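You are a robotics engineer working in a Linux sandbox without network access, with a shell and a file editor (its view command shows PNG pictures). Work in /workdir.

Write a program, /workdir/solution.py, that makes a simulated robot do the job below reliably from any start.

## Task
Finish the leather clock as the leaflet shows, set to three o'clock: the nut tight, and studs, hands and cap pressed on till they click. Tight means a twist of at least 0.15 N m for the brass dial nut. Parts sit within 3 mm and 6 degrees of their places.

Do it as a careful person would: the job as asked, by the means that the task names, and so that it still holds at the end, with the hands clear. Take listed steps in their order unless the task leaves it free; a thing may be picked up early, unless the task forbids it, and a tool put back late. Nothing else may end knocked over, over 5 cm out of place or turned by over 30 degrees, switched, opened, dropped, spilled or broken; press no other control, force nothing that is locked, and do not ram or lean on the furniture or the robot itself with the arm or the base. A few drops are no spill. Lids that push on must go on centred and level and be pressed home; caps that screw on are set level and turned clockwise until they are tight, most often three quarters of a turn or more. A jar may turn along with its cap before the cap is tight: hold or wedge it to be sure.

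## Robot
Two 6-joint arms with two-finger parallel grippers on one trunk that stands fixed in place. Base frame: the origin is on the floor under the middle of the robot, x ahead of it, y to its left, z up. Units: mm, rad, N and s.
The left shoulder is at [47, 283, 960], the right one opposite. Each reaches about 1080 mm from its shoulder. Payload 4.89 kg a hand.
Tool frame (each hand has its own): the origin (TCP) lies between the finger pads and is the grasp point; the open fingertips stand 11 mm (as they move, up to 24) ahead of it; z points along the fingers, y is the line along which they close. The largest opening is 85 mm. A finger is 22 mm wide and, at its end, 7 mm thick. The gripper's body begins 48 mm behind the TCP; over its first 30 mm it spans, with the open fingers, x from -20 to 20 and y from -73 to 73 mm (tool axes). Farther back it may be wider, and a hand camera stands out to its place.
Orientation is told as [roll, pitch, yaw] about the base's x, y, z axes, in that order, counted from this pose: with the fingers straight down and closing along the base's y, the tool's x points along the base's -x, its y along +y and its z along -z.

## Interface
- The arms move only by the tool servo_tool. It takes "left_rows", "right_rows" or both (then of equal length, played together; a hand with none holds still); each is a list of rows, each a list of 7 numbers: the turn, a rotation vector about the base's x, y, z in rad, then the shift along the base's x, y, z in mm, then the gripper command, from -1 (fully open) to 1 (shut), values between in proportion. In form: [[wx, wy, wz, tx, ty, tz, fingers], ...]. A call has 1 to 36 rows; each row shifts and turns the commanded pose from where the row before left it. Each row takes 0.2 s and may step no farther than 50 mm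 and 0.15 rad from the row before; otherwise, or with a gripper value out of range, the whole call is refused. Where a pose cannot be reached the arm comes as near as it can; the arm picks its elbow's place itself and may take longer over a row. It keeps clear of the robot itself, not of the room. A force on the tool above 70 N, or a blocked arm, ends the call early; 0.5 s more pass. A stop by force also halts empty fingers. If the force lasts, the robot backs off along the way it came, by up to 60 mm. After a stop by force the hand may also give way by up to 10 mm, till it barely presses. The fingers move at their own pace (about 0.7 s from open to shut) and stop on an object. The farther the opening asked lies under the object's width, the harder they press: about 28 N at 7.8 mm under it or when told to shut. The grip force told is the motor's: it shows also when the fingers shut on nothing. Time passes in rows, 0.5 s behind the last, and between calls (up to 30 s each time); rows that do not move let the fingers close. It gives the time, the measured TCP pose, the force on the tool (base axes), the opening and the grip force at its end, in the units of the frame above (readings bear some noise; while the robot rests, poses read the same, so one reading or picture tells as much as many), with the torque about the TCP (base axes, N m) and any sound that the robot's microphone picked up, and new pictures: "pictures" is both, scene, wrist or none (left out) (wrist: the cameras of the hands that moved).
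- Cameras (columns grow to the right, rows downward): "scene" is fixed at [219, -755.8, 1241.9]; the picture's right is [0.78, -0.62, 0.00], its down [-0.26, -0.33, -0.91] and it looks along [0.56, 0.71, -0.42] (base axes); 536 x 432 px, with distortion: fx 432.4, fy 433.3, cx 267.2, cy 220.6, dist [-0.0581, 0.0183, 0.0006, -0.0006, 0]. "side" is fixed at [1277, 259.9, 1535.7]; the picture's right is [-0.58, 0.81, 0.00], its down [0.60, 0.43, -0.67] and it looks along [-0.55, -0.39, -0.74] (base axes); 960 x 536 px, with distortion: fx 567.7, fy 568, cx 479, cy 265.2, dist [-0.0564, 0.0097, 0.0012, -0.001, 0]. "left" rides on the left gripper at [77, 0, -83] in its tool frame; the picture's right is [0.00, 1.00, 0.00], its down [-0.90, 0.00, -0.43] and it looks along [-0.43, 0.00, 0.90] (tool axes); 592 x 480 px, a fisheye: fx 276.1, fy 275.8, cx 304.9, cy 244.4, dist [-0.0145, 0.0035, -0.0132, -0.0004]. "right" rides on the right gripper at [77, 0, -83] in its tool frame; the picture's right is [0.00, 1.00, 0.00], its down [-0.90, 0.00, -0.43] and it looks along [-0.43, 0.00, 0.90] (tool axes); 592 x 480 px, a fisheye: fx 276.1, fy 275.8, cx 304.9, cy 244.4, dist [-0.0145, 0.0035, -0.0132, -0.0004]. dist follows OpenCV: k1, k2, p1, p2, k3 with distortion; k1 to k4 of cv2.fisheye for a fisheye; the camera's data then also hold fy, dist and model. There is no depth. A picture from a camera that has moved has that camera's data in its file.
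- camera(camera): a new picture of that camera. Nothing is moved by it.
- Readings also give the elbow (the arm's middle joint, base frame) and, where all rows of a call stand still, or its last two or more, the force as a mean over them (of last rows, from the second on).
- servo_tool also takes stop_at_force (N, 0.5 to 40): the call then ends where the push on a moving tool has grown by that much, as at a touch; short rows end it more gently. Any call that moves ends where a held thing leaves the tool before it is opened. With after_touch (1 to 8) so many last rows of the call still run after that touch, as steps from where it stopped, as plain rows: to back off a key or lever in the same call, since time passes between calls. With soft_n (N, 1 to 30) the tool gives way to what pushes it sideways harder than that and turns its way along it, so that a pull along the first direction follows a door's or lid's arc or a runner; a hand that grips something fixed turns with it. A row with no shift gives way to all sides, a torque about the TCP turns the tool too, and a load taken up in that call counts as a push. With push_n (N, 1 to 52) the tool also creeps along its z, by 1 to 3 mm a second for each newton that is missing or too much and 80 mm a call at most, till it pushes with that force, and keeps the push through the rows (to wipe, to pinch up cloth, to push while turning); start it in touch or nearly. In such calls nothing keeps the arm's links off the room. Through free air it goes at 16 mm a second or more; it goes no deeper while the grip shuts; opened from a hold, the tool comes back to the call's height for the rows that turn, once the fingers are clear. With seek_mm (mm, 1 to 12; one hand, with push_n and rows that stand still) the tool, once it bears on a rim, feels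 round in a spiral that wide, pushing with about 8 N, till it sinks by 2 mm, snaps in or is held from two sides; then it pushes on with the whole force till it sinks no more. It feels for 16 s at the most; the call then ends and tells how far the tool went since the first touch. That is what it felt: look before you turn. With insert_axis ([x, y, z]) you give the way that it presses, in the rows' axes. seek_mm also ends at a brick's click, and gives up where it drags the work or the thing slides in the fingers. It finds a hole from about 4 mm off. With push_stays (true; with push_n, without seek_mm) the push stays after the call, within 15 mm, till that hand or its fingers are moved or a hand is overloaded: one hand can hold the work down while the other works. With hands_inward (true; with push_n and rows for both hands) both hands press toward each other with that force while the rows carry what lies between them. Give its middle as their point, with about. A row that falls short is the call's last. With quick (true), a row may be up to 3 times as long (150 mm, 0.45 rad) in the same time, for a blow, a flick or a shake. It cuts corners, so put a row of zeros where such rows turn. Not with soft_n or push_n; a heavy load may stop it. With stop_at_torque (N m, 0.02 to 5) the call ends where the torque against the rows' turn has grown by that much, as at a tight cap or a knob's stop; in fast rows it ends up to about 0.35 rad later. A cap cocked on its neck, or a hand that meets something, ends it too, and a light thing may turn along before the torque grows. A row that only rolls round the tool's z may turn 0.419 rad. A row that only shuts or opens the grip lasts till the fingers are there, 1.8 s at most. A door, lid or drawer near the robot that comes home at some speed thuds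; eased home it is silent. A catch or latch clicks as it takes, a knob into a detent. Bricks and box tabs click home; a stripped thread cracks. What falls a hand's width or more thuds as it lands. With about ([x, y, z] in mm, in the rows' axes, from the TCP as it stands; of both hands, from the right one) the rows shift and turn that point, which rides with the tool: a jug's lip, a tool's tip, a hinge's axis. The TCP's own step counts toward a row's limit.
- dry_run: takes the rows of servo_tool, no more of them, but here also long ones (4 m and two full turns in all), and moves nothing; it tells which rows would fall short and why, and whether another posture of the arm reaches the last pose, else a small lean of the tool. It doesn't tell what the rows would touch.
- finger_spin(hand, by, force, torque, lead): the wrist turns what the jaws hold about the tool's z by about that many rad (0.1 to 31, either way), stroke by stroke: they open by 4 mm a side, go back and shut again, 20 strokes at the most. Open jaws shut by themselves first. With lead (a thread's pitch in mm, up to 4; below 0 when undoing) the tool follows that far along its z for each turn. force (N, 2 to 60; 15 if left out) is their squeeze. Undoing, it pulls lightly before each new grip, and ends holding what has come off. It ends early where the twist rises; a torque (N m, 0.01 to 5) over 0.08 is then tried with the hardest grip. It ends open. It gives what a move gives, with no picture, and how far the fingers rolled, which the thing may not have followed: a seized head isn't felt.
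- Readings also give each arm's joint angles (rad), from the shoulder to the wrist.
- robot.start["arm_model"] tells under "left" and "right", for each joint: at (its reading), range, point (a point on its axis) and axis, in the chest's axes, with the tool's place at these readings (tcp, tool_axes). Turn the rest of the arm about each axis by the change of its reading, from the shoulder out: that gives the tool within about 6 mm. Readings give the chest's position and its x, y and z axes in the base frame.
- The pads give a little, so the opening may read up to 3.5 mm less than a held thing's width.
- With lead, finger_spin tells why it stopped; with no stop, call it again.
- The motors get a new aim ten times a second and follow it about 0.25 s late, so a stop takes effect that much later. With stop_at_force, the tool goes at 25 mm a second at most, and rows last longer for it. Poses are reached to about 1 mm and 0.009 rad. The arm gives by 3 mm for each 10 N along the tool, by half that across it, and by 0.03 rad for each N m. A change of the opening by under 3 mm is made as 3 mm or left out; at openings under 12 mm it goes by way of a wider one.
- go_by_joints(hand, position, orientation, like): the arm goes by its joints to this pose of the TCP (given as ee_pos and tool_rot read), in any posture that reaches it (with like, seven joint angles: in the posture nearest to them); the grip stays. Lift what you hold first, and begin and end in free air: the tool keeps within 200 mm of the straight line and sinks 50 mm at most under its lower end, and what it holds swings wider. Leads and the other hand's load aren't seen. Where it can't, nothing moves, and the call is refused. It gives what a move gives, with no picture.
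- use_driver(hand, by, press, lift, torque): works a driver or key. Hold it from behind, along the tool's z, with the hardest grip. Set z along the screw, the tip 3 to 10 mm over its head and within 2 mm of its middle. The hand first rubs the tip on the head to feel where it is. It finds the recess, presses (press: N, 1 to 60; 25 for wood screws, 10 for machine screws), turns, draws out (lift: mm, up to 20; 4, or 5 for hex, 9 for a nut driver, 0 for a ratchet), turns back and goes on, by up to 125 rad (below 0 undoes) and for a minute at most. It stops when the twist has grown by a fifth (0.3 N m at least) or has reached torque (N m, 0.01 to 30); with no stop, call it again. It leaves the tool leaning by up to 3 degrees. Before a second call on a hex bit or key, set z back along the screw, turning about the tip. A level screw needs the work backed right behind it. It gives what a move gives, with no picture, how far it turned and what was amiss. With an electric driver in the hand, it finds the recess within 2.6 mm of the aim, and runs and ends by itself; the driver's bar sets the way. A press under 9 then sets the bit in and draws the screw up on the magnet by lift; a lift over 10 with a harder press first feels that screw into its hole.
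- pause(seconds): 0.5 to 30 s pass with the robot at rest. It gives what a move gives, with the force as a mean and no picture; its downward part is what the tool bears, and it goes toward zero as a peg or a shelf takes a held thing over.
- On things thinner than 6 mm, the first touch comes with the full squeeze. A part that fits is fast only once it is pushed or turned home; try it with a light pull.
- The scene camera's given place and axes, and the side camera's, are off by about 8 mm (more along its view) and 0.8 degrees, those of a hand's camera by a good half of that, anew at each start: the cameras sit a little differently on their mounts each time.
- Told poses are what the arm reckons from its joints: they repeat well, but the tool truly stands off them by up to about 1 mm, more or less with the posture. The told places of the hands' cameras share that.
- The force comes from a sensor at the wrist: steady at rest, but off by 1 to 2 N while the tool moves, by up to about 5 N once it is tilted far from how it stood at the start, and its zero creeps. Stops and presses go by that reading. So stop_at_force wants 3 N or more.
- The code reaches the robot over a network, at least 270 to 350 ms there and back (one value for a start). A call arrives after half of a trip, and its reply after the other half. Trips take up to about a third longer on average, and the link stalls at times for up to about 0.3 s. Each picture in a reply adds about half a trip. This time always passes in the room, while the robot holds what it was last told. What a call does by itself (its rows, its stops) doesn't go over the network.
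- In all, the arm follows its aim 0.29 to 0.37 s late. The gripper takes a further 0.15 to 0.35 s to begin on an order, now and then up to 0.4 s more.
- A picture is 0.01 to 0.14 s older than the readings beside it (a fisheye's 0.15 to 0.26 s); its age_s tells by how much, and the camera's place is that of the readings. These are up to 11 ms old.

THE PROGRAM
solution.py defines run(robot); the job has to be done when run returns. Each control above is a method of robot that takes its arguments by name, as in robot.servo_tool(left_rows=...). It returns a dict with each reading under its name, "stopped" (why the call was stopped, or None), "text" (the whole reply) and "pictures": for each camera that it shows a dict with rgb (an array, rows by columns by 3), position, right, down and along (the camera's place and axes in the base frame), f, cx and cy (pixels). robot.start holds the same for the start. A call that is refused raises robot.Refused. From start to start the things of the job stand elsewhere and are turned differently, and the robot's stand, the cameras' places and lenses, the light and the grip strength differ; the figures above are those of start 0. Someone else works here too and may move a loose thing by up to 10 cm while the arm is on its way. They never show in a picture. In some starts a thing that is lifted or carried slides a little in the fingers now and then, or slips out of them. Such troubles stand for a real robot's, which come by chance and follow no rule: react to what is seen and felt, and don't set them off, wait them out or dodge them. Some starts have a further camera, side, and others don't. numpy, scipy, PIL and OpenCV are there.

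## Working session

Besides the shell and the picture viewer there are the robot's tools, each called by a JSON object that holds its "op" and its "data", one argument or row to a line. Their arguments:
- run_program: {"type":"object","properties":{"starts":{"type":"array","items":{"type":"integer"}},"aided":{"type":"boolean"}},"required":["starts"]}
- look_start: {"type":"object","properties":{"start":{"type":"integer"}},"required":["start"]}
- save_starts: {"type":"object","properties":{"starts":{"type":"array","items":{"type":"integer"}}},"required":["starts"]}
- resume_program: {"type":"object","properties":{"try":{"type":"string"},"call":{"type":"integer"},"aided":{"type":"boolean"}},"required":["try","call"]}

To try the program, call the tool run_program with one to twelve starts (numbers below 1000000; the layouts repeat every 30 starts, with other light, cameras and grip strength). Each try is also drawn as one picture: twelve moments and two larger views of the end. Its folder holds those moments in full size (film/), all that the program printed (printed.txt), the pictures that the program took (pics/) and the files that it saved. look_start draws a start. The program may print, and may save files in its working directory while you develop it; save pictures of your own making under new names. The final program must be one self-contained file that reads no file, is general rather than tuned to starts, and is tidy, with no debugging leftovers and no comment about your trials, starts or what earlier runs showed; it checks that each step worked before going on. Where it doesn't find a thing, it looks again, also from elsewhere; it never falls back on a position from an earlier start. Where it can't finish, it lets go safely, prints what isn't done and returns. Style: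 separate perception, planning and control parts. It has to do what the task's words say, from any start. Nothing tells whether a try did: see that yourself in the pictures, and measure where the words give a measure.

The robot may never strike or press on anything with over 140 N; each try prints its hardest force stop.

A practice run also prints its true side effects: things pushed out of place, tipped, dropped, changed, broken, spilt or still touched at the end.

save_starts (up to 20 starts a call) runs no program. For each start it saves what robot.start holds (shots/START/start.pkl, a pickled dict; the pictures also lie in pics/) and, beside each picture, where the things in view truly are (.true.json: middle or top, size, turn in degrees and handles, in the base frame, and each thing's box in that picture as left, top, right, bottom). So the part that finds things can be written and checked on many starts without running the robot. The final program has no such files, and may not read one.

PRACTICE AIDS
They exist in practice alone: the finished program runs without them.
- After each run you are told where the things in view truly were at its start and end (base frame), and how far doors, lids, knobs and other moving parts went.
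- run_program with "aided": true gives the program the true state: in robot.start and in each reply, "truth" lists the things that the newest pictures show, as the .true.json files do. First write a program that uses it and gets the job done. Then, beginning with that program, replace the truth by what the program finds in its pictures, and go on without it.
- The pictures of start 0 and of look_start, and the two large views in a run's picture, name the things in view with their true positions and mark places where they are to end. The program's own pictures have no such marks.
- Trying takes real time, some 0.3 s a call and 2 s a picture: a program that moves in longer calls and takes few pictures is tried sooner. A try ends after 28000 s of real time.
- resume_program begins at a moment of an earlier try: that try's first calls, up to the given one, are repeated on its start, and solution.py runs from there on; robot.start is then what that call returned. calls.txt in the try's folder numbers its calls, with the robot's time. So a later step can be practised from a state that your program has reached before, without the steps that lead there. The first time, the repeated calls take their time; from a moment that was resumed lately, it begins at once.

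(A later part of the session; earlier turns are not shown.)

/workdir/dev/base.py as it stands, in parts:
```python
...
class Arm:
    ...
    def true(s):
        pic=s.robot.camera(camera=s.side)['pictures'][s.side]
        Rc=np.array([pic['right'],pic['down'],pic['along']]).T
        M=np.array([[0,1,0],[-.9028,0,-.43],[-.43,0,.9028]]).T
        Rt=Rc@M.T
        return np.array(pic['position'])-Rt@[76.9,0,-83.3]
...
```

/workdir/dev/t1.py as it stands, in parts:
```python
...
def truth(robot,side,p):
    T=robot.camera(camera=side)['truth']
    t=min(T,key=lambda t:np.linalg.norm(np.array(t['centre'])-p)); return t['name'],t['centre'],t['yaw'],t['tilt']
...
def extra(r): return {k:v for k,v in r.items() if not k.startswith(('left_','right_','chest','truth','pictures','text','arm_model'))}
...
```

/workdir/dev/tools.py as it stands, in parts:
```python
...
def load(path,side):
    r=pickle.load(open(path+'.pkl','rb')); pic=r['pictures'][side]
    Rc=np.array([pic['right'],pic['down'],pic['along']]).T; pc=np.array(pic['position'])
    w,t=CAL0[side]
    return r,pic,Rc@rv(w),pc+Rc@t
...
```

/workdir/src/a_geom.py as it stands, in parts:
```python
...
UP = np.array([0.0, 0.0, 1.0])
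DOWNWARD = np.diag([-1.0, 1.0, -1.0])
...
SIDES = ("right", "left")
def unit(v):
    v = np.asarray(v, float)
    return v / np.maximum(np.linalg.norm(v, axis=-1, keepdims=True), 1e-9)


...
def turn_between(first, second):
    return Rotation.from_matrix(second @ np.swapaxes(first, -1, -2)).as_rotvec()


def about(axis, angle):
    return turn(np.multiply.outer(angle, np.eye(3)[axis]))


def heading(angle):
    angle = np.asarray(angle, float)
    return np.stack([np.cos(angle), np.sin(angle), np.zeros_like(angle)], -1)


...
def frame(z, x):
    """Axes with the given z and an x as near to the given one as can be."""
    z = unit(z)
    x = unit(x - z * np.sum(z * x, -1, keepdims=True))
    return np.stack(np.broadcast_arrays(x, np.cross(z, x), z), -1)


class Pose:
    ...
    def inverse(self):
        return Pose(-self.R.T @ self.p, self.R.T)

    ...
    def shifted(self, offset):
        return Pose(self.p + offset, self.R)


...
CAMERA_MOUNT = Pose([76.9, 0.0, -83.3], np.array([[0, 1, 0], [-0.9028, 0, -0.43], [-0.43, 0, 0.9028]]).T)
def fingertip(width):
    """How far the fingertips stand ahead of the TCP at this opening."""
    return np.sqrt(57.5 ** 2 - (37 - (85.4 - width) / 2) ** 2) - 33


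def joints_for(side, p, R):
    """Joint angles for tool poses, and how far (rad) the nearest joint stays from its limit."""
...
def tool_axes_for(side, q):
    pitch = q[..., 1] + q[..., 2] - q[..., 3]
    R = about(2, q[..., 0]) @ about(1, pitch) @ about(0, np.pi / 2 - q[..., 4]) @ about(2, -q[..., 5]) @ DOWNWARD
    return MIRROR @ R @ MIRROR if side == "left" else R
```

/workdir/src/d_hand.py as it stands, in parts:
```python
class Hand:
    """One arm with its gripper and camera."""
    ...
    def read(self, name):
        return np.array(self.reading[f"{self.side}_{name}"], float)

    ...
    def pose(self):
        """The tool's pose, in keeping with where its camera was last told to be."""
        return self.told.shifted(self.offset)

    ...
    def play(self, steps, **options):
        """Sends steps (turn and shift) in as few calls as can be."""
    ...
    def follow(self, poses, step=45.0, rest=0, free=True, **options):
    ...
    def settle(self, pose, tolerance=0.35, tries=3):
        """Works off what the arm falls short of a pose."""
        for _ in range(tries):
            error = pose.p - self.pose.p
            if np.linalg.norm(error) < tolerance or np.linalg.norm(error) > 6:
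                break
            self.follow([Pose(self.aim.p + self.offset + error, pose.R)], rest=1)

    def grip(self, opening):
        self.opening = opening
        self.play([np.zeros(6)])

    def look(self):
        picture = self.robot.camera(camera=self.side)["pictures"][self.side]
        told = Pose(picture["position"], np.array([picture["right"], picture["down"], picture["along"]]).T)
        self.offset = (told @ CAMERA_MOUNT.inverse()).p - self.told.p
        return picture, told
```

{"op": "run_program", "data": {
  "starts": [0],
  "aided": true
}}

```text
start 0: the program ran to its end; ended at 264 s after 123 calls; force stops 0; side effects: none; picture: runs/015_start0/film.png
truly, at the start (base frame, mm): leather clock dial middle [801.0, -98.0, 778.0], turned -90.0 degrees; leather rosette middle [692.0, 244.0, 748.0], turned 179.0 degrees; turquoise stud middle [653.0, 173.0, 755.0], turned 97.0 degrees; round silver stud middle [791.0, 99.0, 752.0], turned 110.0 degrees; round silver stud middle [639.0, -250.0, 752.0], turned 169.0 degrees; black pyramid stud middle [828.0, -242.0, 753.0], turned -85.0 degrees; round silver stud middle [812.0, 46.0, 752.0], turned -149.0 degrees; round silver stud middle [950.0, -449.0, 752.0], turned 46.0 degrees; black pyramid stud middle [653.0, 97.0, 754.0], turned -60.0 degrees; round silver stud middle [810.0, -450.0, 752.0], turned 92.0 degrees; round silver stud middle [984.0, 82.0, 743.0], turned -67.0 degrees; black pyramid stud middle [750.0, -459.0, 754.0], turned 17.0 degrees; round silver stud middle [872.0, 246.0, 752.0], turned 72.0 degrees; round silver stud middle [903.0, -450.0, 752.0], turned -159.0 degrees; brass dial nut middle [781.0, 261.0, 748.0], turned 125.0 degrees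; short hour hand middle [937.0, -258.0, 748.0], turned -70.0 degrees
truly, at the end (base frame, mm): leather clock dial middle [750.0, -59.0, 778.0], turned -89.0 degrees; leather rosette middle [692.0, 244.0, 748.0], turned 179.0 degrees; turquoise stud middle [653.0, 173.0, 755.0], turned 97.0 degrees; round silver stud middle [791.0, 99.0, 752.0], turned 110.0 degrees; round silver stud middle [668.0, -208.0, 752.0], turned 125.0 degrees; black pyramid stud middle [828.0, -242.0, 753.0], turned -84.0 degrees; round silver stud middle [812.0, 46.0, 752.0], turned -149.0 degrees; round silver stud middle [950.0, -449.0, 752.0], turned 46.0 degrees; black pyramid stud middle [653.0, 97.0, 754.0], turned -60.0 degrees; round silver stud middle [744.0, -168.0, 781.0], turned 109.0 degrees; round silver stud middle [984.0, 82.0, 743.0], turned -67.0 degrees; black pyramid stud middle [750.0, -459.0, 754.0], turned 17.0 degrees; round silver stud middle [873.0, 246.0, 752.0], turned 72.0 degrees; round silver stud middle [826.0, -174.0, 752.0], turned -73.0 degrees; brass dial nut middle [781.0, 261.0, 748.0], turned 125.0 degrees; short hour hand middle [937.0, -258.0, 748.0], turned -70.0 degrees
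w 15.6
F [0.  0.3 0.3]
('round silver stud', [661.0, -210.0, 752.0], 90.0, 90)
ROOM -0.019533746875847413 [ 0.2  1.   2.2  4.4  1.8 -3.1]
F [-0.8 -0.9  1.9]
w 0.0 [-0.8 -0.9  2.1]
F [ 0.1 -0.2  0.7]
touch [ 0.1 -0.9 -6.3] [0.  0.  0.3] None
seek [  2.4  -6.1 -10.7] [-0.7  1.   8.3] {'stopped': None, 'time_s': 86.6, "right joints allow a turn about the tool's z of": [3.142, -2.793], 'the right tool went since the first touch': [2.2, -4.7, 0.0]}
('round silver stud', [665.0, -209.0, 752.0], 124.0, 90) [ 715.6 -140.5  773.5] 80.30921578407288
w 15.6
ROOM 0.03712640167919545 [ 0.1  0.5  1.7  2.2  1.6 -3. ]
F [-4.  -2.2 22.1]
('round silver stud', [647.0, -210.0, 754.0], -170.0, 180)
ROOM -0.019533746875847413 [ 0.2  1.   2.2  4.4  1.8 -3.1]
F [-1.  -0.7  2.3]
w 15.6 [-1.2 -1.   2.2]
F [-0.5  0.2  1.1]
touch [-0.6 -1.  -5.9] [ 0.2 -0.1  0.5] None
seek [ -0.7  -1.1 -10.1] [-0.5 -0.2  8.4] {'stopped': None, 'time_s': 168.8, "right joints allow a turn about the tool's z of": [3.142, -2.793], 'the right tool went since the first touch': [-0.2, -0.3, 0.0]}
('round silver stud', [744.0, -171.0, 781.0], 109.0, 90) [ 747.1 -172.   773.5] 95.38683843612671
w 15.6
ROOM 0.028322252705953233 [ 0.1  0.5  1.7  2.2  1.6 -3. ]
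F [-2.4 -0.8 23.6]
('round silver stud', [650.0, -210.0, 754.0], 153.0, 172)
ROOM -0.019533746875847413 [ 0.2  1.   2.2  4.4  1.8 -3.1]
F [-1.1 -1.2  2.3]
w 16.0 [-1.2 -1.   2.4]
F [0.2 0.  0.9]
touch [ 0.6 -0.8 -6.1] [0.2 0.4 0.7] None
seek [ -1.5   1.2 -39.6] [-0.5  0.   7.9] {'stopped': None, 'time_s': 259.0, "right joints allow a turn about the tool's z of": [3.142, -2.793], 'the right tool went since the first touch': [-2.1, 1.2, 0.1]}
('round silver stud', [826.0, -174.0, 752.0], -73.0, 90) [ 833.1 -172.   773.5] 106.01235818862915
```

View /workdir/runs/015_start0/film.png

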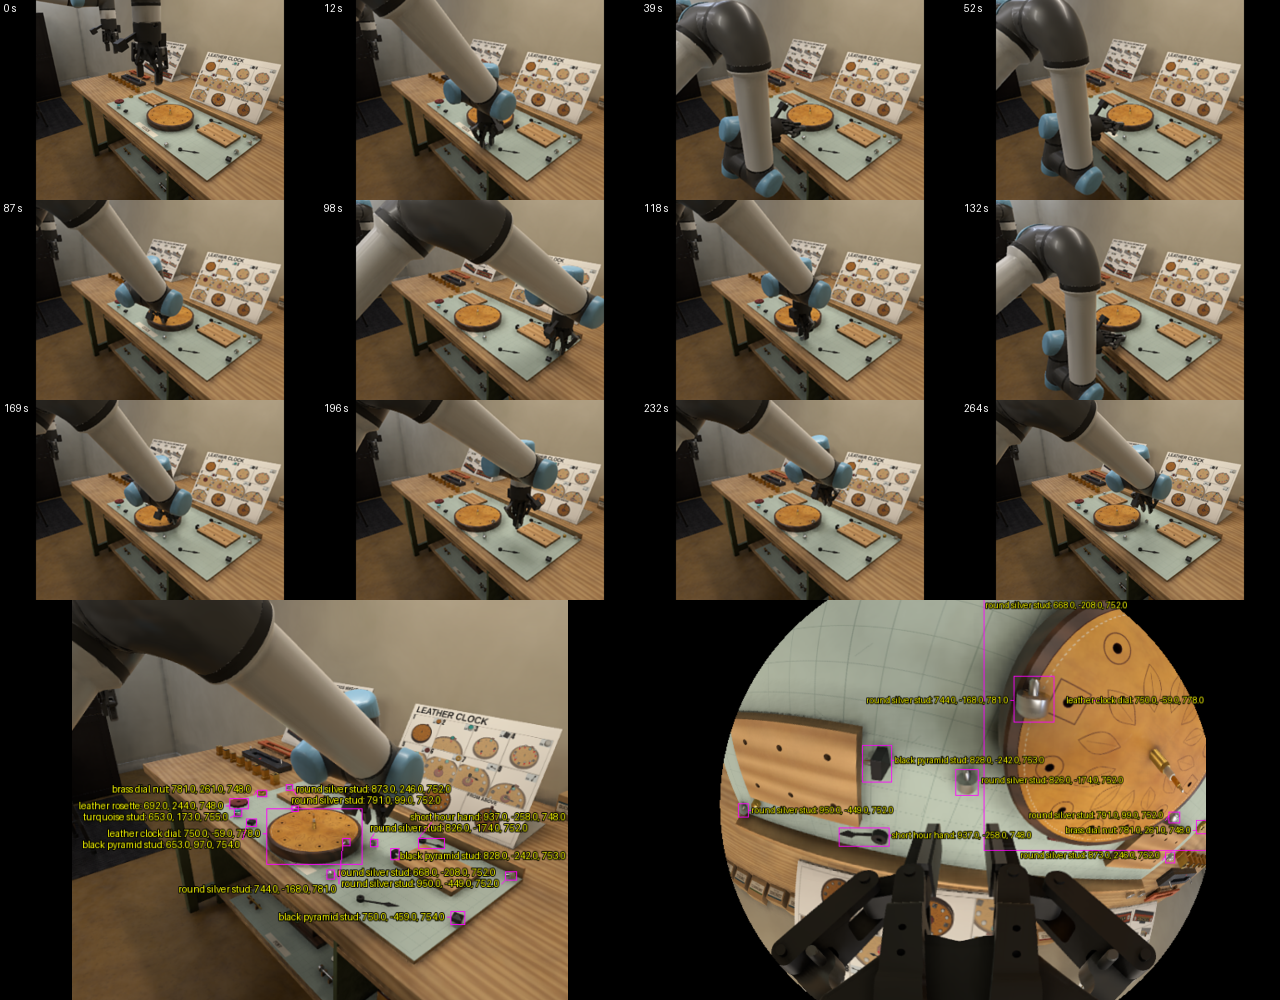

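```bash
cd /workdir; ls runs/015_start0/pics/*.png | xargs -n1 basename | tr '\n' ' '; cat > dev/sheet.py <<'EOF'
import sys,cv2,numpy as np,os
def sheet(files,crop=(150,390,185,425),z=1.3,cols=5,out='/workdir/v/a.png'):
    ims=[]
    for f in files:
        im=cv2.imread(f)
        if crop: im=im[crop[0]:crop[1],crop[2]:crop[3]]
        im=cv2.resize(im,None,fx=z,fy=z,interpolation=cv2.INTER_CUBIC if z>1 else cv2.INTER_AREA); cv2.putText(im,os.path.basename(f)[:-4],(3,14),0,.5,(255,255,0),1); ims.append(im)
    while len(ims)%cols: ims.append(ims[0]*0)
    cv2.imwrite(out,np.vstack([np.hstack(ims[i:i+cols]) for i in range(0,len(ims),cols)]))
if __name__=='__main__': sheet(sys.argv[1:])
EOF
python dev/sheet.py $(ls runs/015_start0/pics/*right.png | sed -n 2,21p)
```

```text
000_left.png 000_right.png 000_scene.png 000_side.png 005_right.png 016_right.png 024_right.png 028_right.png 035_right.png 041_right.png 046_right.png 048_right.png 051_right.png 054_right.png 058_right.png 070_right.png 075_right.png 079_right.png 085_right.png 090_right.png 094_right.png 097_right.png 100_right.png 103_right.png 107_right.png 118_right.png 123_right.png 126_right.png 133_right.png 138_right.png 141_right.png 143_right.png 146_right.png 149_right.png 
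```

View /workdir/v/a.png

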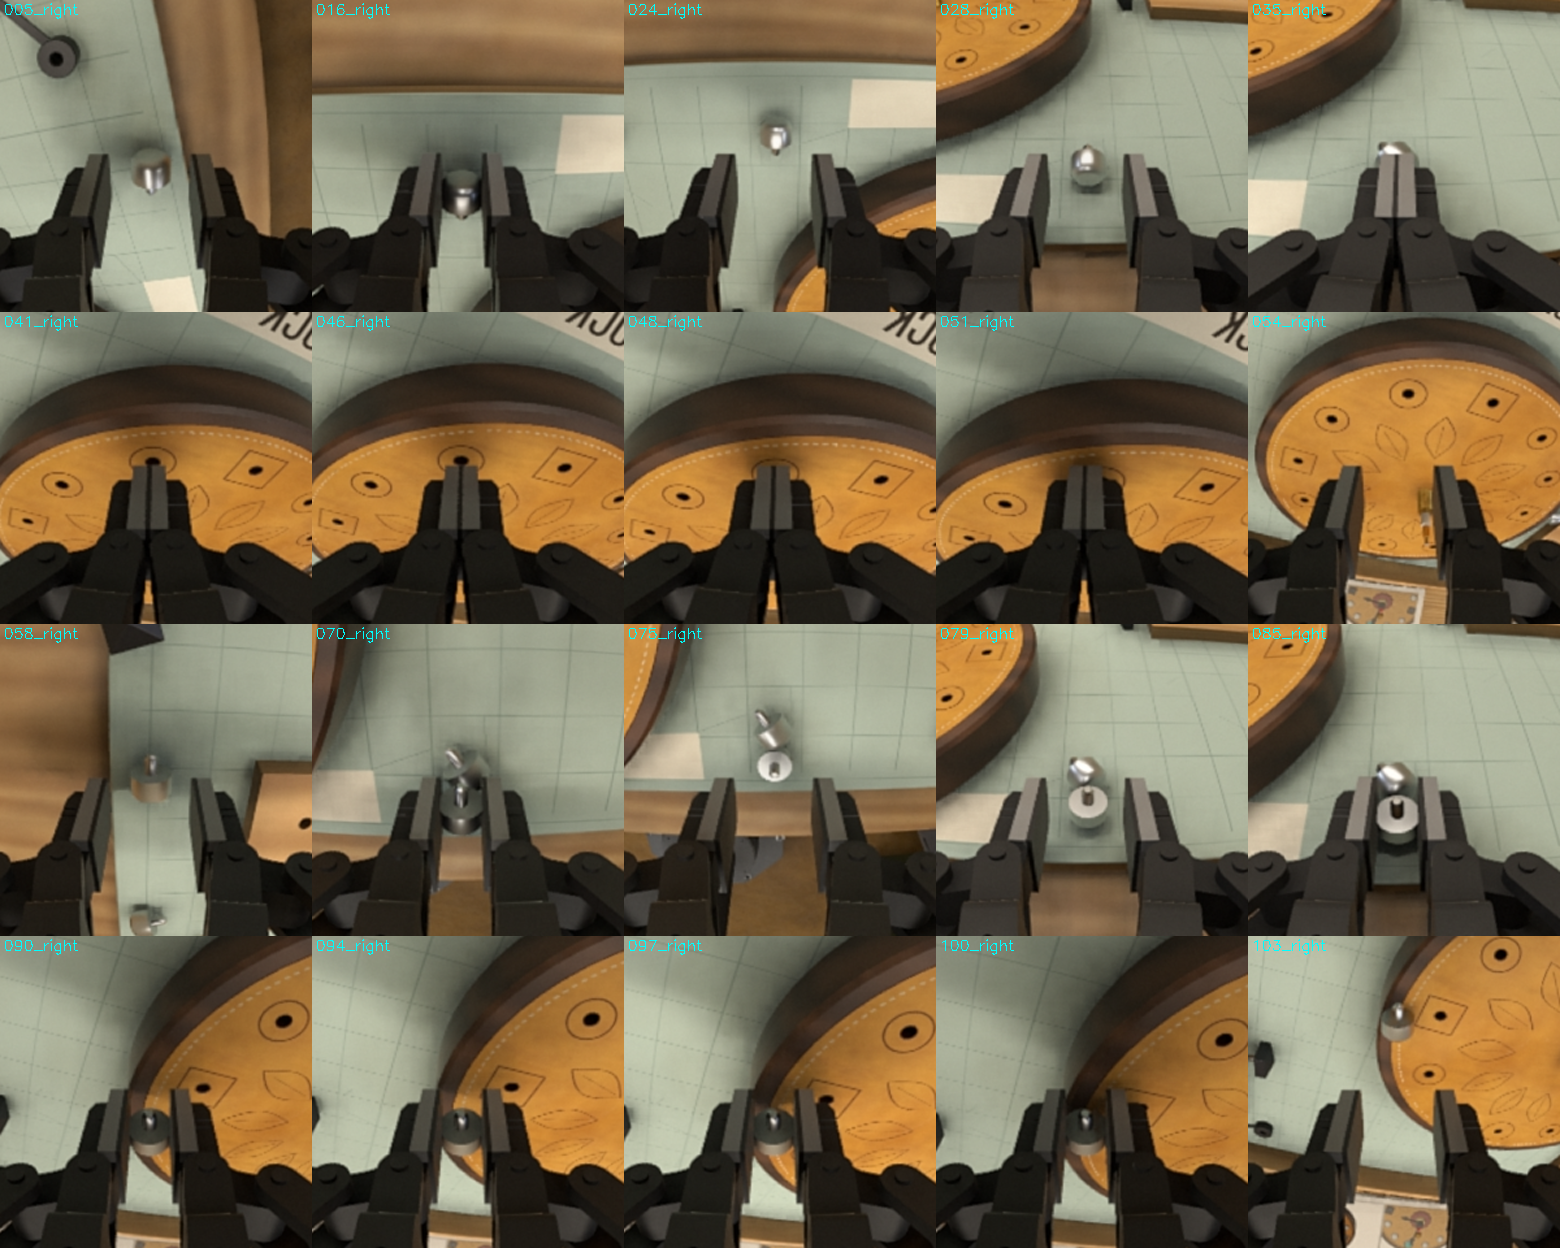

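```bash
cd /workdir; cat > dev/truth.py <<'EOF'
import json,glob,numpy as np
def things(k):
    out={}
    for f in glob.glob('/workdir/shots/%d/pics/*.true.json'%(k%30)):
        for t in json.load(open(f))['things']:
            out[(t['name'],tuple(t['centre']))]=t
    return list(out.values())
if __name__=='__main__':
  for k in range(30):
    T=things(k); d=[t for t in T if 'dial' in t['name'] and 'nut' not in t['name']][0]
    P=np.array([t['centre'] for t in T])
    odd=['%s(%d,%d,z%d,t%d)'%(t['name'].split()[-2][:4]+t['name'].split()[-1][:1],*t['centre'][:2],t['foot_top_z'][0]-d['foot_top_z'][0],t['tilt']) for t in T if (t['tilt'] not in (0,90) or abs(t['foot_top_z'][0]-d['foot_top_z'][0])>2)]
    print(k,len(T),d['centre'],d['yaw'],'x',P[:,0].min(),P[:,0].max(),'y',P[:,1].min(),P[:,1].max(),' '.join(odd))
EOF
python dev/truth.py
```

```text
0 16 [801.0, -98.0, 778.0] -90.0 x 639.0 984.0 y -459.0 261.0 silvs(984,82,z-9,t90)
1 16 [822.0, -131.0, 778.0] -92.0 x 634.0 975.0 y -465.0 220.0 turqs(859,20,z-8,t40)
2 16 [814.0, -65.0, 778.0] -89.0 x 644.0 949.0 y -381.0 328.0 silvs(658,-110,z-3,t90) pyras(865,-196,z-4,t151) silvs(727,328,z-13,t130)
3 16 [803.0, -56.0, 778.0] -88.0 x 622.0 947.0 y -386.0 227.0 silvs(622,-243,z-17,t50) hourh(633,-145,z-11,t40)
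4 16 [810.0, -104.0, 778.0] 88.0 x 609.0 940.0 y -529.0 218.0 leatr(614,-17,z-11,t15) silvs(654,-369,z-3,t90) pyras(940,68,z-4,t151) pyras(733,-529,z-15,t46)
5 16 [792.0, -28.0, 778.0] -90.0 x 614.0 989.0 y -384.0 270.0 leatr(614,49,z-10,t20) silvs(976,235,z-9,t90) pyras(989,176,z-15,t46)
6 16 [802.0, 9.0, 778.0] -91.0 x 631.0 931.0 y -339.0 361.0 pyras(848,342,z-4,t151) hourh(631,-38,z-9,t22)
7 16 [806.0, 66.0, 778.0] -91.0 x 610.0 964.0 y -301.0 417.0 turqs(846,384,z-9,t40) silvs(792,346,z0,t180) hourh(610,65,z-9,t0)
8 16 [796.0, -43.0, 778.0] -87.0 x 634.0 935.0 y -414.0 316.0 
9 16 [801.0, 7.0, 778.0] -90.0 x 618.0 949.0 y -348.0 404.0 turqs(868,404,z-14,t147) silvs(850,-133,z-2,t166) silvs(700,356,z-3,t90) silvs(837,390,z-10,t90)
10 16 [811.0, 31.0, 778.0] -86.0 x 678.0 967.0 y -335.0 389.0 pyras(822,153,z-5,t156) silvs(834,-118,z-3,t90)
11 16 [821.0, -39.0, 778.0] -92.0 x 680.0 985.0 y -437.0 383.0 pyras(828,-430,z-9,t90) silvs(985,383,z-12,t90) pyras(774,-437,z-13,t151)
12 16 [853.0, -123.0, 778.0] 89.0 x 643.0 964.0 y -452.0 229.0 pyras(828,155,z-6,t46)
13 16 [801.0, -43.0, 778.0] -90.0 x 611.0 899.0 y -439.0 366.0 silvs(612,-302,z-10,t90) pyras(682,-439,z-9,t90) silvs(611,-238,z-10,t90) silvs(899,366,z-15,t50)
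14 16 [806.0, -132.0, 778.0] -93.0 x 623.0 967.0 y -526.0 220.0 leatr(623,-65,z-11,t14) silvs(786,-513,z-9,t90) silvs(849,-514,z-13,t130) hourh(871,-526,z-9,t10)
15 16 [816.0, -34.0, 778.0] -91.0 x 609.0 965.0 y -379.0 302.0 turqs(609,143,z-9,t180) silvs(625,131,z-11,t90)
16 16 [724.0, 13.0, 778.0] -88.0 x 653.0 928.0 y -297.0 394.0 pyras(803,226,z-6,t46) pyras(816,-291,z-4,t151)
17 16 [853.0, -55.0, 778.0] -176.0 x 621.0 960.0 y -385.0 287.0 pyras(621,-84,z-15,t46) pyras(895,-322,z4,t0)
18 16 [791.0, -29.0, 778.0] -91.0 x 627.0 940.0 y -382.0 336.0 
19 16 [801.0, 7.0, 778.0] -90.0 x 649.0 986.0 y -352.0 390.0 leatr(788,390,z-12,t13) pyras(822,160,z-6,t37) silvs(986,-48,z-10,t90)
20 16 [794.0, 12.0, 778.0] -90.0 x 636.0 992.0 y -401.0 361.0 pyras(703,-401,z-13,t151) silvs(992,99,z-9,t90)
21 16 [809.0, 52.0, 778.0] -92.0 x 642.0 959.0 y -318.0 397.0 pyras(874,-270,z-6,t46)
22 16 [818.0, -147.0, 778.0] -89.0 x 629.0 972.0 y -554.0 225.0 leatr(748,225,z-12,t18) pyras(940,-554,z-13,t151) dialn(629,36,z-10,t24)
23 16 [853.0, -22.0, 778.0] 5.0 x 659.0 976.0 y -393.0 313.0 pyras(789,-285,z-4,t151)
24 16 [830.0, -53.0, 778.0] -91.0 x 657.0 986.0 y -409.0 313.0 pyras(893,-187,z-4,t151)
25 16 [808.0, -7.0, 778.0] -91.0 x 588.0 945.0 y -355.0 318.0 silvs(621,-34,z-9,t90) pyras(588,-230,z-13,t151)
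26 16 [798.0, 21.0, 778.0] -91.0 x 592.0 978.0 y -302.0 366.0 pyras(789,-151,z-5,t48) silvs(978,-63,z-9,t90) pyras(592,-83,z-13,t151)
27 16 [801.0, -43.0, 778.0] -90.0 x 621.0 990.0 y -382.0 318.0 turqs(990,76,z-9,t0) silvs(789,141,z-2,t166) dialn(621,167,z-12,t35)
28 16 [830.0, -58.0, 778.0] 9.0 x 600.0 979.0 y -356.0 366.0 turqs(843,366,z-13,t161) pyras(600,-277,z-13,t151) silvs(750,355,z-10,t90) silvs(979,147,z-10,t90) silvs(793,-252,z0,t180)
29 16 [756.0, -153.0, 778.0] -177.0 x 603.0 972.0 y -464.0 274.0 turqs(791,216,z-7,t40) silvs(603,93,z-10,t90)
```

```bash
cd /workdir; cat > dev/t2.py <<'EOF'
import time,pickle
def swing(h,goal,quick=False,**kw):
    s=h.pose
    q0,_=joints_for(h.side,s.p,s.R); q1,room=joints_for(h.side,goal.p,goal.R)
    if room<0.05: print('ROOM',room,q1)
    t=np.linspace(0,1,90)[1:,None]
    Rs=tool_axes_for(h.side,q0+t*(q1-q0)); ps=s.p+t*(goal.p-s.p)
    out=[];last=s
    for i in range(len(t)):
        if i==len(t)-1 or np.linalg.norm(turn_between(last.R,Rs[i+1]))>.14 or np.linalg.norm(ps[i+1]-last.p)>44:
            last=Pose(ps[i],Rs[i]); out.append(last)
    h.follow(out,**kw)
def viewpoint(h,eye,target,spin=None):
    s,b,g=[a.ravel() for a in np.meshgrid(np.radians(np.arange(0,360,15)),np.radians(np.arange(-20,21,10)),np.radians(np.arange(-30,31,10)))]
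    R=frame(np.array(target,float)-eye,-heading(s))@about(1,b)@about(0,g)
    p=eye-R@CAMERA_MOUNT.p
    q,room=joints_for(h.side,p,R); q0,_=joints_for(h.side,h.pose.p,h.pose.R)
    cost=(b/.3)**2+(g/.5)**2+(.5*np.abs(q-q0).max(1) if spin is None else 3*np.abs(q[:,5]-spin))+100*(room<.15)
    i=cost.argmin()
    return None if cost[i]>50 else Pose(p[i],R[i])
def run(robot):
    H={s:Hand(robot,s) for s in SIDES}; data=[]; tm=np.zeros(3)
    PARK={'right':Pose([430,-520,1010],DOWNWARD),'left':Pose([430,520,1010],DOWNWARD)}
    def shot(h,pose,tag):
        if pose is None: print('none',tag); return
        t0=time.time(); s0=h.reading['time_s']; swing(h,pose); t1=time.time()
        r=robot.camera(camera=h.side); t2=time.time(); tm[:]+=[t1-t0,t2-t1,1]
        data.append(dict(tag=tag,side=h.side,pic=r['pictures'][h.side],truth=r.get('truth'),state={k:v for k,v in h.reading.items() if k.startswith(h.side)}))
        return r
    d=[t for t in robot.start['truth'] if t['name']=='leather clock dial'][0]
    c=np.array([*d['centre'][:2],773.5])-11*heading(np.radians(d['yaw']+90))
    swing(H['left'],PARK['left'])
    for side,sg in (('right',-1),('left',1)):
        h=H[side]; base=np.array([60,420*sg,0]); u=unit((c-base)*[1,1,0]); v=np.cross(UP,u)*-sg
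        shot(h,viewpoint(h,np.array([720,sg*120,1130]),[760,sg*120,740],0),'over')
        for du,dv,spin in ((-130,0,0),(-40,110,0.3),(-60,-90,-1.3),(-60,60,1.3),(-20,-20,2.6)):
            shot(h,viewpoint(h,c+du*u+dv*v+UP*185,c,spin),'cal')
        ys=np.array([15,145,275,405])*sg-65*(sg<0)*1-(-35 if sg>0 else 0)
        for x,yy in ((920,ys),(690,ys[::-1])):
            for y in yy: shot(h,viewpoint(h,np.array([x,y,975.]),[x,y,740],2.6),'survey')
        swing(h,PARK[side])
    pickle.dump(data,open('data.pkl','wb')); print(tm.round(),h.reading['time_s'])
EOF
cat src/a_geom.py src/d_hand.py dev/t2.py > solution.py
```

```text
(no output)
```

{"op": "run_program", "data": {
  "starts": [7,13,22,28],
  "aided": true
}}

```text
start 7: the program ran to its end; ended at 97 s after 59 calls; force stops 0; side effects: none; picture: runs/016_start7/film.png
truly, at the start (base frame, mm): leather clock dial middle [806.0, 66.0, 778.0], turned -91.0 degrees; leather rosette middle [651.0, 231.0, 748.0], turned -13.0 degrees; turquoise stud middle [846.0, 384.0, 753.0], turned -127.0 degrees; round silver stud middle [833.0, -82.0, 752.0], turned 133.0 degrees; round silver stud middle [924.0, -138.0, 752.0], turned 141.0 degrees; black pyramid stud middle [954.0, -97.0, 754.0], turned -108.0 degrees; round silver stud middle [893.0, 417.0, 752.0], turned 143.0 degrees; round silver stud middle [669.0, -275.0, 752.0], turned 128.0 degrees; black pyramid stud middle [776.0, 253.0, 754.0], turned -26.0 degrees; round silver stud middle [963.0, 33.0, 752.0], turned -180.0 degrees; round silver stud middle [964.0, 411.0, 752.0], turned -177.0 degrees; black pyramid stud middle [925.0, -301.0, 754.0], turned -89.0 degrees; round silver stud middle [792.0, 346.0, 754.0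], turned 151.0 degrees; round silver stud middle [780.0, -287.0, 752.0], turned -134.0 degrees; brass dial nut middle [706.0, 416.0, 748.0], turned -147.0 degrees; short hour hand middle [610.0, 65.0, 739.0], turned 112.0 degrees
truly, at the end (base frame, mm): leather clock dial middle [806.0, 66.0, 778.0], turned -91.0 degrees; leather rosette middle [651.0, 231.0, 748.0], turned -13.0 degrees; turquoise stud middle [846.0, 384.0, 753.0], turned -127.0 degrees; round silver stud middle [833.0, -82.0, 752.0], turned 133.0 degrees; round silver stud middle [924.0, -138.0, 752.0], turned 141.0 degrees; black pyramid stud middle [954.0, -97.0, 754.0], turned -108.0 degrees; round silver stud middle [893.0, 417.0, 752.0], turned 143.0 degrees; round silver stud middle [669.0, -275.0, 752.0], turned 128.0 degrees; black pyramid stud middle [776.0, 253.0, 754.0], turned -26.0 degrees; round silver stud middle [963.0, 33.0, 752.0], turned -180.0 degrees; round silver stud middle [964.0, 411.0, 752.0], turned -177.0 degrees; black pyramid stud middle [925.0, -301.0, 754.0], turned -89.0 degrees; round silver stud middle [792.0, 346.0, 754.0], turned 151.0 degrees; round silver stud middle [780.0, -287.0, 752.0], turned -134.0 degrees; brass dial nut middle [706.0, 416.0, 748.0], turned -147.0 degrees; short hour hand middle [610.0, 65.0, 739.0], turned 112.0 degrees
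[39. 33. 28.] 96.4

start 13: the program ran to its end; ended at 96 s after 59 calls; force stops 0; side effects: none; picture: runs/016_start13/film.png
truly, at the start (base frame, mm): leather clock dial middle [801.0, -43.0, 778.0], turned -90.0 degrees; leather rosette middle [770.0, 155.0, 748.0], turned -113.0 degrees; turquoise stud middle [747.0, 290.0, 755.0], turned -15.0 degrees; round silver stud middle [703.0, 269.0, 752.0], turned -16.0 degrees; round silver stud middle [612.0, -302.0, 743.0], turned -177.0 degrees; black pyramid stud middle [682.0, -439.0, 744.0], turned 68.0 degrees; round silver stud middle [629.0, 92.0, 752.0], turned -18.0 degrees; round silver stud middle [855.0, -364.0, 752.0], turned -24.0 degrees; black pyramid stud middle [856.0, 323.0, 754.0], turned -179.0 degrees; round silver stud middle [611.0, -238.0, 743.0], turned 91.0 degrees; round silver stud middle [805.0, 300.0, 752.0], turned 126.0 degrees; black pyramid stud middle [888.0, -404.0, 754.0], turned 168.0 degrees; round silver stud middle [899.0, 366.0, 742.0], turned -107.0 degrees; round silver stud middle [777.0, -330.0, 752.0], turned 5.0 degrees; brass dial nut middle [630.0, 146.0, 748.0], turned 137.0 degrees; short hour hand middle [689.0, -242.0, 748.0], turned 36.0 degrees
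truly, at the end (base frame, mm): leather clock dial middle [801.0, -43.0, 778.0], turned -90.0 degrees; leather rosette middle [770.0, 155.0, 748.0], turned -113.0 degrees; turquoise stud middle [747.0, 290.0, 755.0], turned -15.0 degrees; round silver stud middle [703.0, 269.0, 752.0], turned -16.0 degrees; round silver stud middle [612.0, -302.0, 743.0], turned -177.0 degrees; black pyramid stud middle [682.0, -439.0, 744.0], turned 68.0 degrees; round silver stud middle [629.0, 92.0, 752.0], turned -18.0 degrees; round silver stud middle [855.0, -364.0, 752.0], turned -24.0 degrees; black pyramid stud middle [856.0, 323.0, 754.0], turned -179.0 degrees; round silver stud middle [611.0, -238.0, 743.0], turned 91.0 degrees; round silver stud middle [805.0, 300.0, 752.0], turned 126.0 degrees; black pyramid stud middle [888.0, -404.0, 754.0], turned 168.0 degrees; round silver stud middle [899.0, 366.0, 742.0], turned -107.0 degrees; round silver stud middle [777.0, -330.0, 752.0], turned 5.0 degrees; brass dial nut middle [630.0, 146.0, 748.0], turned 137.0 degrees; short hour hand middle [689.0, -242.0, 748.0], turned 36.0 degrees
[38. 34. 28.] 95.4

start 22: the program ran to its end; ended at 97 s after 59 calls; force stops 0; side effects: none; picture: runs/016_start22/film.png
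truly, at the start (base frame, mm): leather clock dial middle [818.0, -147.0, 778.0], turned -89.0 degrees; leather rosette middle [748.0, 225.0, 747.0], turned 61.0 degrees; turquoise stud middle [972.0, -156.0, 755.0], turned 17.0 degrees; round silver stud middle [640.0, 96.0, 752.0], turned -20.0 degrees; round silver stud middle [859.0, -504.0, 752.0], turned 21.0 degrees; black pyramid stud middle [940.0, -554.0, 744.0], turned 169.0 degrees; round silver stud middle [944.0, 16.0, 752.0], turned 25.0 degrees; round silver stud middle [714.0, -456.0, 752.0], turned -16.0 degrees; black pyramid stud middle [842.0, 197.0, 754.0], turned 63.0 degrees; round silver stud middle [793.0, -416.0, 752.0], turned 49.0 degrees; round silver stud middle [654.0, -95.0, 752.0], turned 11.0 degrees; black pyramid stud middle [809.0, -290.0, 754.0], turned 13.0 degrees; round silver stud middle [744.0, 66.0, 752.0], turned 45.0 degrees; round silver stud middle [967.0, -373.0, 752.0], turned -43.0 degrees; brass dial nut middle [629.0, 36.0, 744.0], turned -97.0 degrees; short hour hand middle [733.0, -364.0, 748.0], turned -172.0 degrees
truly, at the end (base frame, mm): leather clock dial middle [818.0, -147.0, 778.0], turned -89.0 degrees; leather rosette middle [748.0, 225.0, 747.0], turned 61.0 degrees; turquoise stud middle [972.0, -156.0, 755.0], turned 17.0 degrees; round silver stud middle [640.0, 96.0, 752.0], turned -20.0 degrees; round silver stud middle [859.0, -504.0, 752.0], turned 21.0 degrees; black pyramid stud middle [940.0, -554.0, 744.0], turned 169.0 degrees; round silver stud middle [944.0, 16.0, 752.0], turned 25.0 degrees; round silver stud middle [714.0, -456.0, 752.0], turned -16.0 degrees; black pyramid stud middle [842.0, 197.0, 754.0], turned 63.0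 degrees; round silver stud middle [793.0, -416.0, 752.0], turned 49.0 degrees; round silver stud middle [654.0, -95.0, 752.0], turned 11.0 degrees; black pyramid stud middle [809.0, -290.0, 754.0], turned 13.0 degrees; round silver stud middle [744.0, 66.0, 752.0], turned 45.0 degrees; round silver stud middle [967.0, -373.0, 752.0], turned -43.0 degrees; brass dial nut middle [629.0, 36.0, 744.0], turned -97.0 degrees; short hour hand middle [733.0, -364.0, 748.0], turned -172.0 degrees
[39. 34. 28.] 97.1

start 28: the program ran to its end; ended at 101 s after 59 calls; force stops 0; side effects: none; picture: runs/016_start28/film.png
truly, at the start (base frame, mm): leather clock dial middle [830.0, -58.0, 778.0], turned 9.0 degrees; leather rosette middle [649.0, 36.0, 748.0], turned -18.0 degrees; turquoise stud middle [843.0, 366.0, 746.0], turned -11.0 degrees; round silver stud middle [795.0, 293.0, 752.0], turned -95.0 degrees; round silver stud middle [634.0, -122.0, 752.0], turned 66.0 degrees; black pyramid stud middle [600.0, -277.0, 744.0], turned 10.0 degrees; round silver stud middle [750.0, 355.0, 743.0], turned -25.0 degrees; round silver stud middle [787.0, -356.0, 752.0], turned -70.0 degrees; black pyramid stud middle [924.0, 165.0, 754.0], turned 105.0 degrees; round silver stud middle [773.0, -279.0, 752.0], turned -24.0 degrees; round silver stud middle [979.0, 147.0, 743.0], turned 5.0 degrees; black pyramid stud middle [690.0, -246.0, 754.0], turned -114.0 degrees; round silver stud middle [640.0, 150.0, 752.0], turned 179.0 degrees; round silver stud middle [793.0, -252.0, 754.0], turned -163.0 degrees; brass dial nut middle [624.0, 232.0, 748.0], turned 17.0 degrees; short hour hand middle [687.0, -300.0, 748.0], turned -139.0 degrees
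truly, at the end (base frame, mm): leather clock dial middle [830.0, -58.0, 778.0], turned 9.0 degrees; leather rosette middle [649.0, 36.0, 748.0], turned -18.0 degrees; turquoise stud middle [842.0, 366.0, 746.0], turned -12.0 degrees; round silver stud middle [795.0, 293.0, 752.0], turned -95.0 degrees; round silver stud middle [634.0, -122.0, 752.0], turned 66.0 degrees; black pyramid stud middle [600.0, -277.0, 744.0], turned 10.0 degrees; round silver stud middle [750.0, 355.0, 743.0], turned -25.0 degrees; round silver stud middle [787.0, -356.0, 752.0], turned -70.0 degrees; black pyramid stud middle [924.0, 165.0, 754.0], turned 105.0 degrees; round silver stud middle [773.0, -279.0, 752.0], turned -24.0 degrees; round silver stud middle [979.0, 147.0, 743.0], turned 5.0 degrees; black pyramid stud middle [690.0, -246.0, 754.0], turned -114.0 degrees; round silver stud middle [640.0, 150.0, 752.0], turned 179.0 degrees; round silver stud middle [793.0, -252.0, 754.0], turned -163.0 degrees; brass dial nut middle [624.0, 232.0, 748.0], turned 17.0 degrees; short hour hand middle [687.0, -300.0, 748.0], turned -139.0 degrees
[53. 36. 28.] 100.8
```

```bash
cd /workdir; cat > /tmp/x.py <<'EOF'
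import pickle,sys,cv2,numpy as np
D=pickle.load(open('/workdir/runs/016_start13/data.pkl','rb'))
ims=[]
for d in D:
    im=cv2.resize(d['pic']['rgb'][...,::-1],None,fx=.42,fy=.42,interpolation=cv2.INTER_AREA); cv2.putText(im,d['side']+d['tag'],(2,12),0,.4,(255,255,0)); ims.append(im)
cv2.imwrite('/workdir/v/a.png',np.vstack([np.hstack(ims[i:i+7]) for i in range(0,28,7)]))
EOF
python /tmp/x.py
```

```text
(no output)
```

View /workdir/v/a.png

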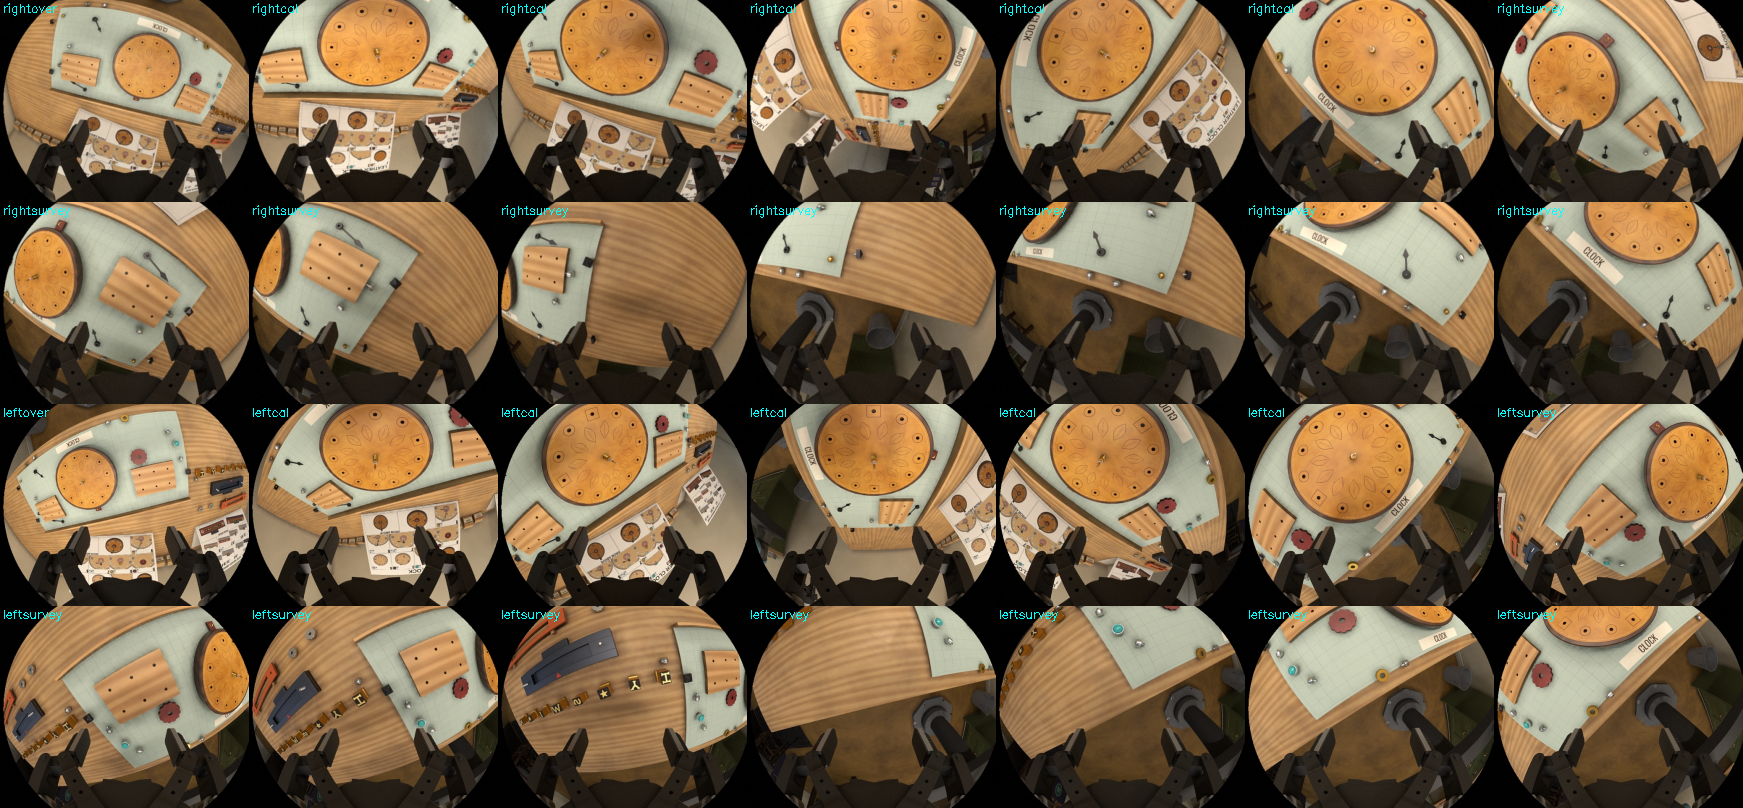

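```bash
cd /workdir; python - <<'EOF'
s=open('dev/t1.py').read().split('def run(robot):')[0]
s+='''def run(robot):
    import time
    np.set_printoptions(precision=1,suppress=True)
    R=Hand(robot,'right'); L=Hand(robot,'left')
    swing(L,Pose([450,520,1000],DOWNWARD))
    MAT=743.5
    T=fingertip(16)
    for k,(ctr,az,hour) in enumerate([([639,-250],79,4)]):
        a=heading(np.radians(az)); head=np.array([*ctr,MAT+8])-2*a
        part=Pose(head,frame(a,UP))
        Rt=frame(-UP,-a); g=Pose(head+UP*(T-5),Rt)
        R.opening=30; swing(R,g.shifted(UP*70)); R.follow([g.shifted(UP*15)]); R.look(); R.follow([g],step=15,rest=1); R.settle(g); R.grip(0)
        g=R.pose; inhand=g.inverse()@part; print('w',R.width)
        R.follow([g.shifted(UP*40)])
        a2=heading(np.radians(-12.)); st=Pose([655,-210,MAT+8],frame(a2,UP)); g=st@inhand.inverse()
        swing(R,g.shifted(UP*40)); R.follow([g.shifted(UP*5)],rest=1); R.look(); R.follow([g.shifted(UP*.3)],rest=1);R.settle(g.shifted(UP*.3)); print('F',R.force); R.grip(28)
        R.follow([g.shifted(UP*50)])
        print(truth(robot,'right',st.p),st.p+2*a2)
        e=np.radians(20); z=a2*np.cos(e)-UP*np.sin(e); Rt=frame(z,UP)
        tipc=st.p+2*a2-UP*0
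        tipc=st.p+1.5*a2+UP*3.8
        g=Pose(tipc-z*T,Rt)
        swing(R,g.shifted(UP*50)); R.follow([g.shifted(-z*15+UP*10)],rest=1); shot(R,'st%d'%k); R.follow([g],step=10,rest=1); R.settle(g); print('F',R.force); R.grip(0); print('w',R.width,R.force)
        shot(R,'held%d'%k)
        inhand=R.pose.inverse()@st
        R.follow([g.shifted(UP*60)])
        d=truth(robot,'right',np.array([800,-98,778])); print(d)
        c=np.array([790.1,-97.5,773.5])
        for j,off in enumerate([[0,0],[2.2,0],[0,2.5],[-2.5,0],[-2,-2.5]]):
          hole=c+86*heading(-hour*np.pi/6)+[*off,0]
          goal=Pose(hole+UP*(4+8+3),frame(-UP,-unit((hole-[60,-420,0])*[1,1,0]))); g=goal@inhand.inverse()
          if j==0: swing(R,g.shifted(UP*50))
          R.follow([g],rest=1); R.look(); R.settle(g); shot(R,'above%d'%j)
          z0=R.pose.p.copy(); t0=R.reading['time_s']
          R.follow([g.shifted(-UP*6)],step=3,stop_at_force=3,free=False); print(off,'touch',R.pose.p-z0,R.force,bool(R.stopped))
          R.play([np.zeros(6)]*2,push_n=9,seek_mm=4,insert_axis=[0,0,-1]); print('  seek',R.pose.p-z0,R.force,list(extra(R.reading).items())[-1],R.stopped,R.sounds,R.reading['time_s']-t0)
          shot(R,'in%d'%j)
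          print('  ',truth(robot,'right',hole),hole-[*off,0])
          R.follow([R.pose.shifted(UP*14)],step=7)
'''
open('dev/t3.py','w').write(s)
EOF
cat src/a_geom.py src/d_hand.py dev/t3.py > solution.py
```

```text
(no output)
```

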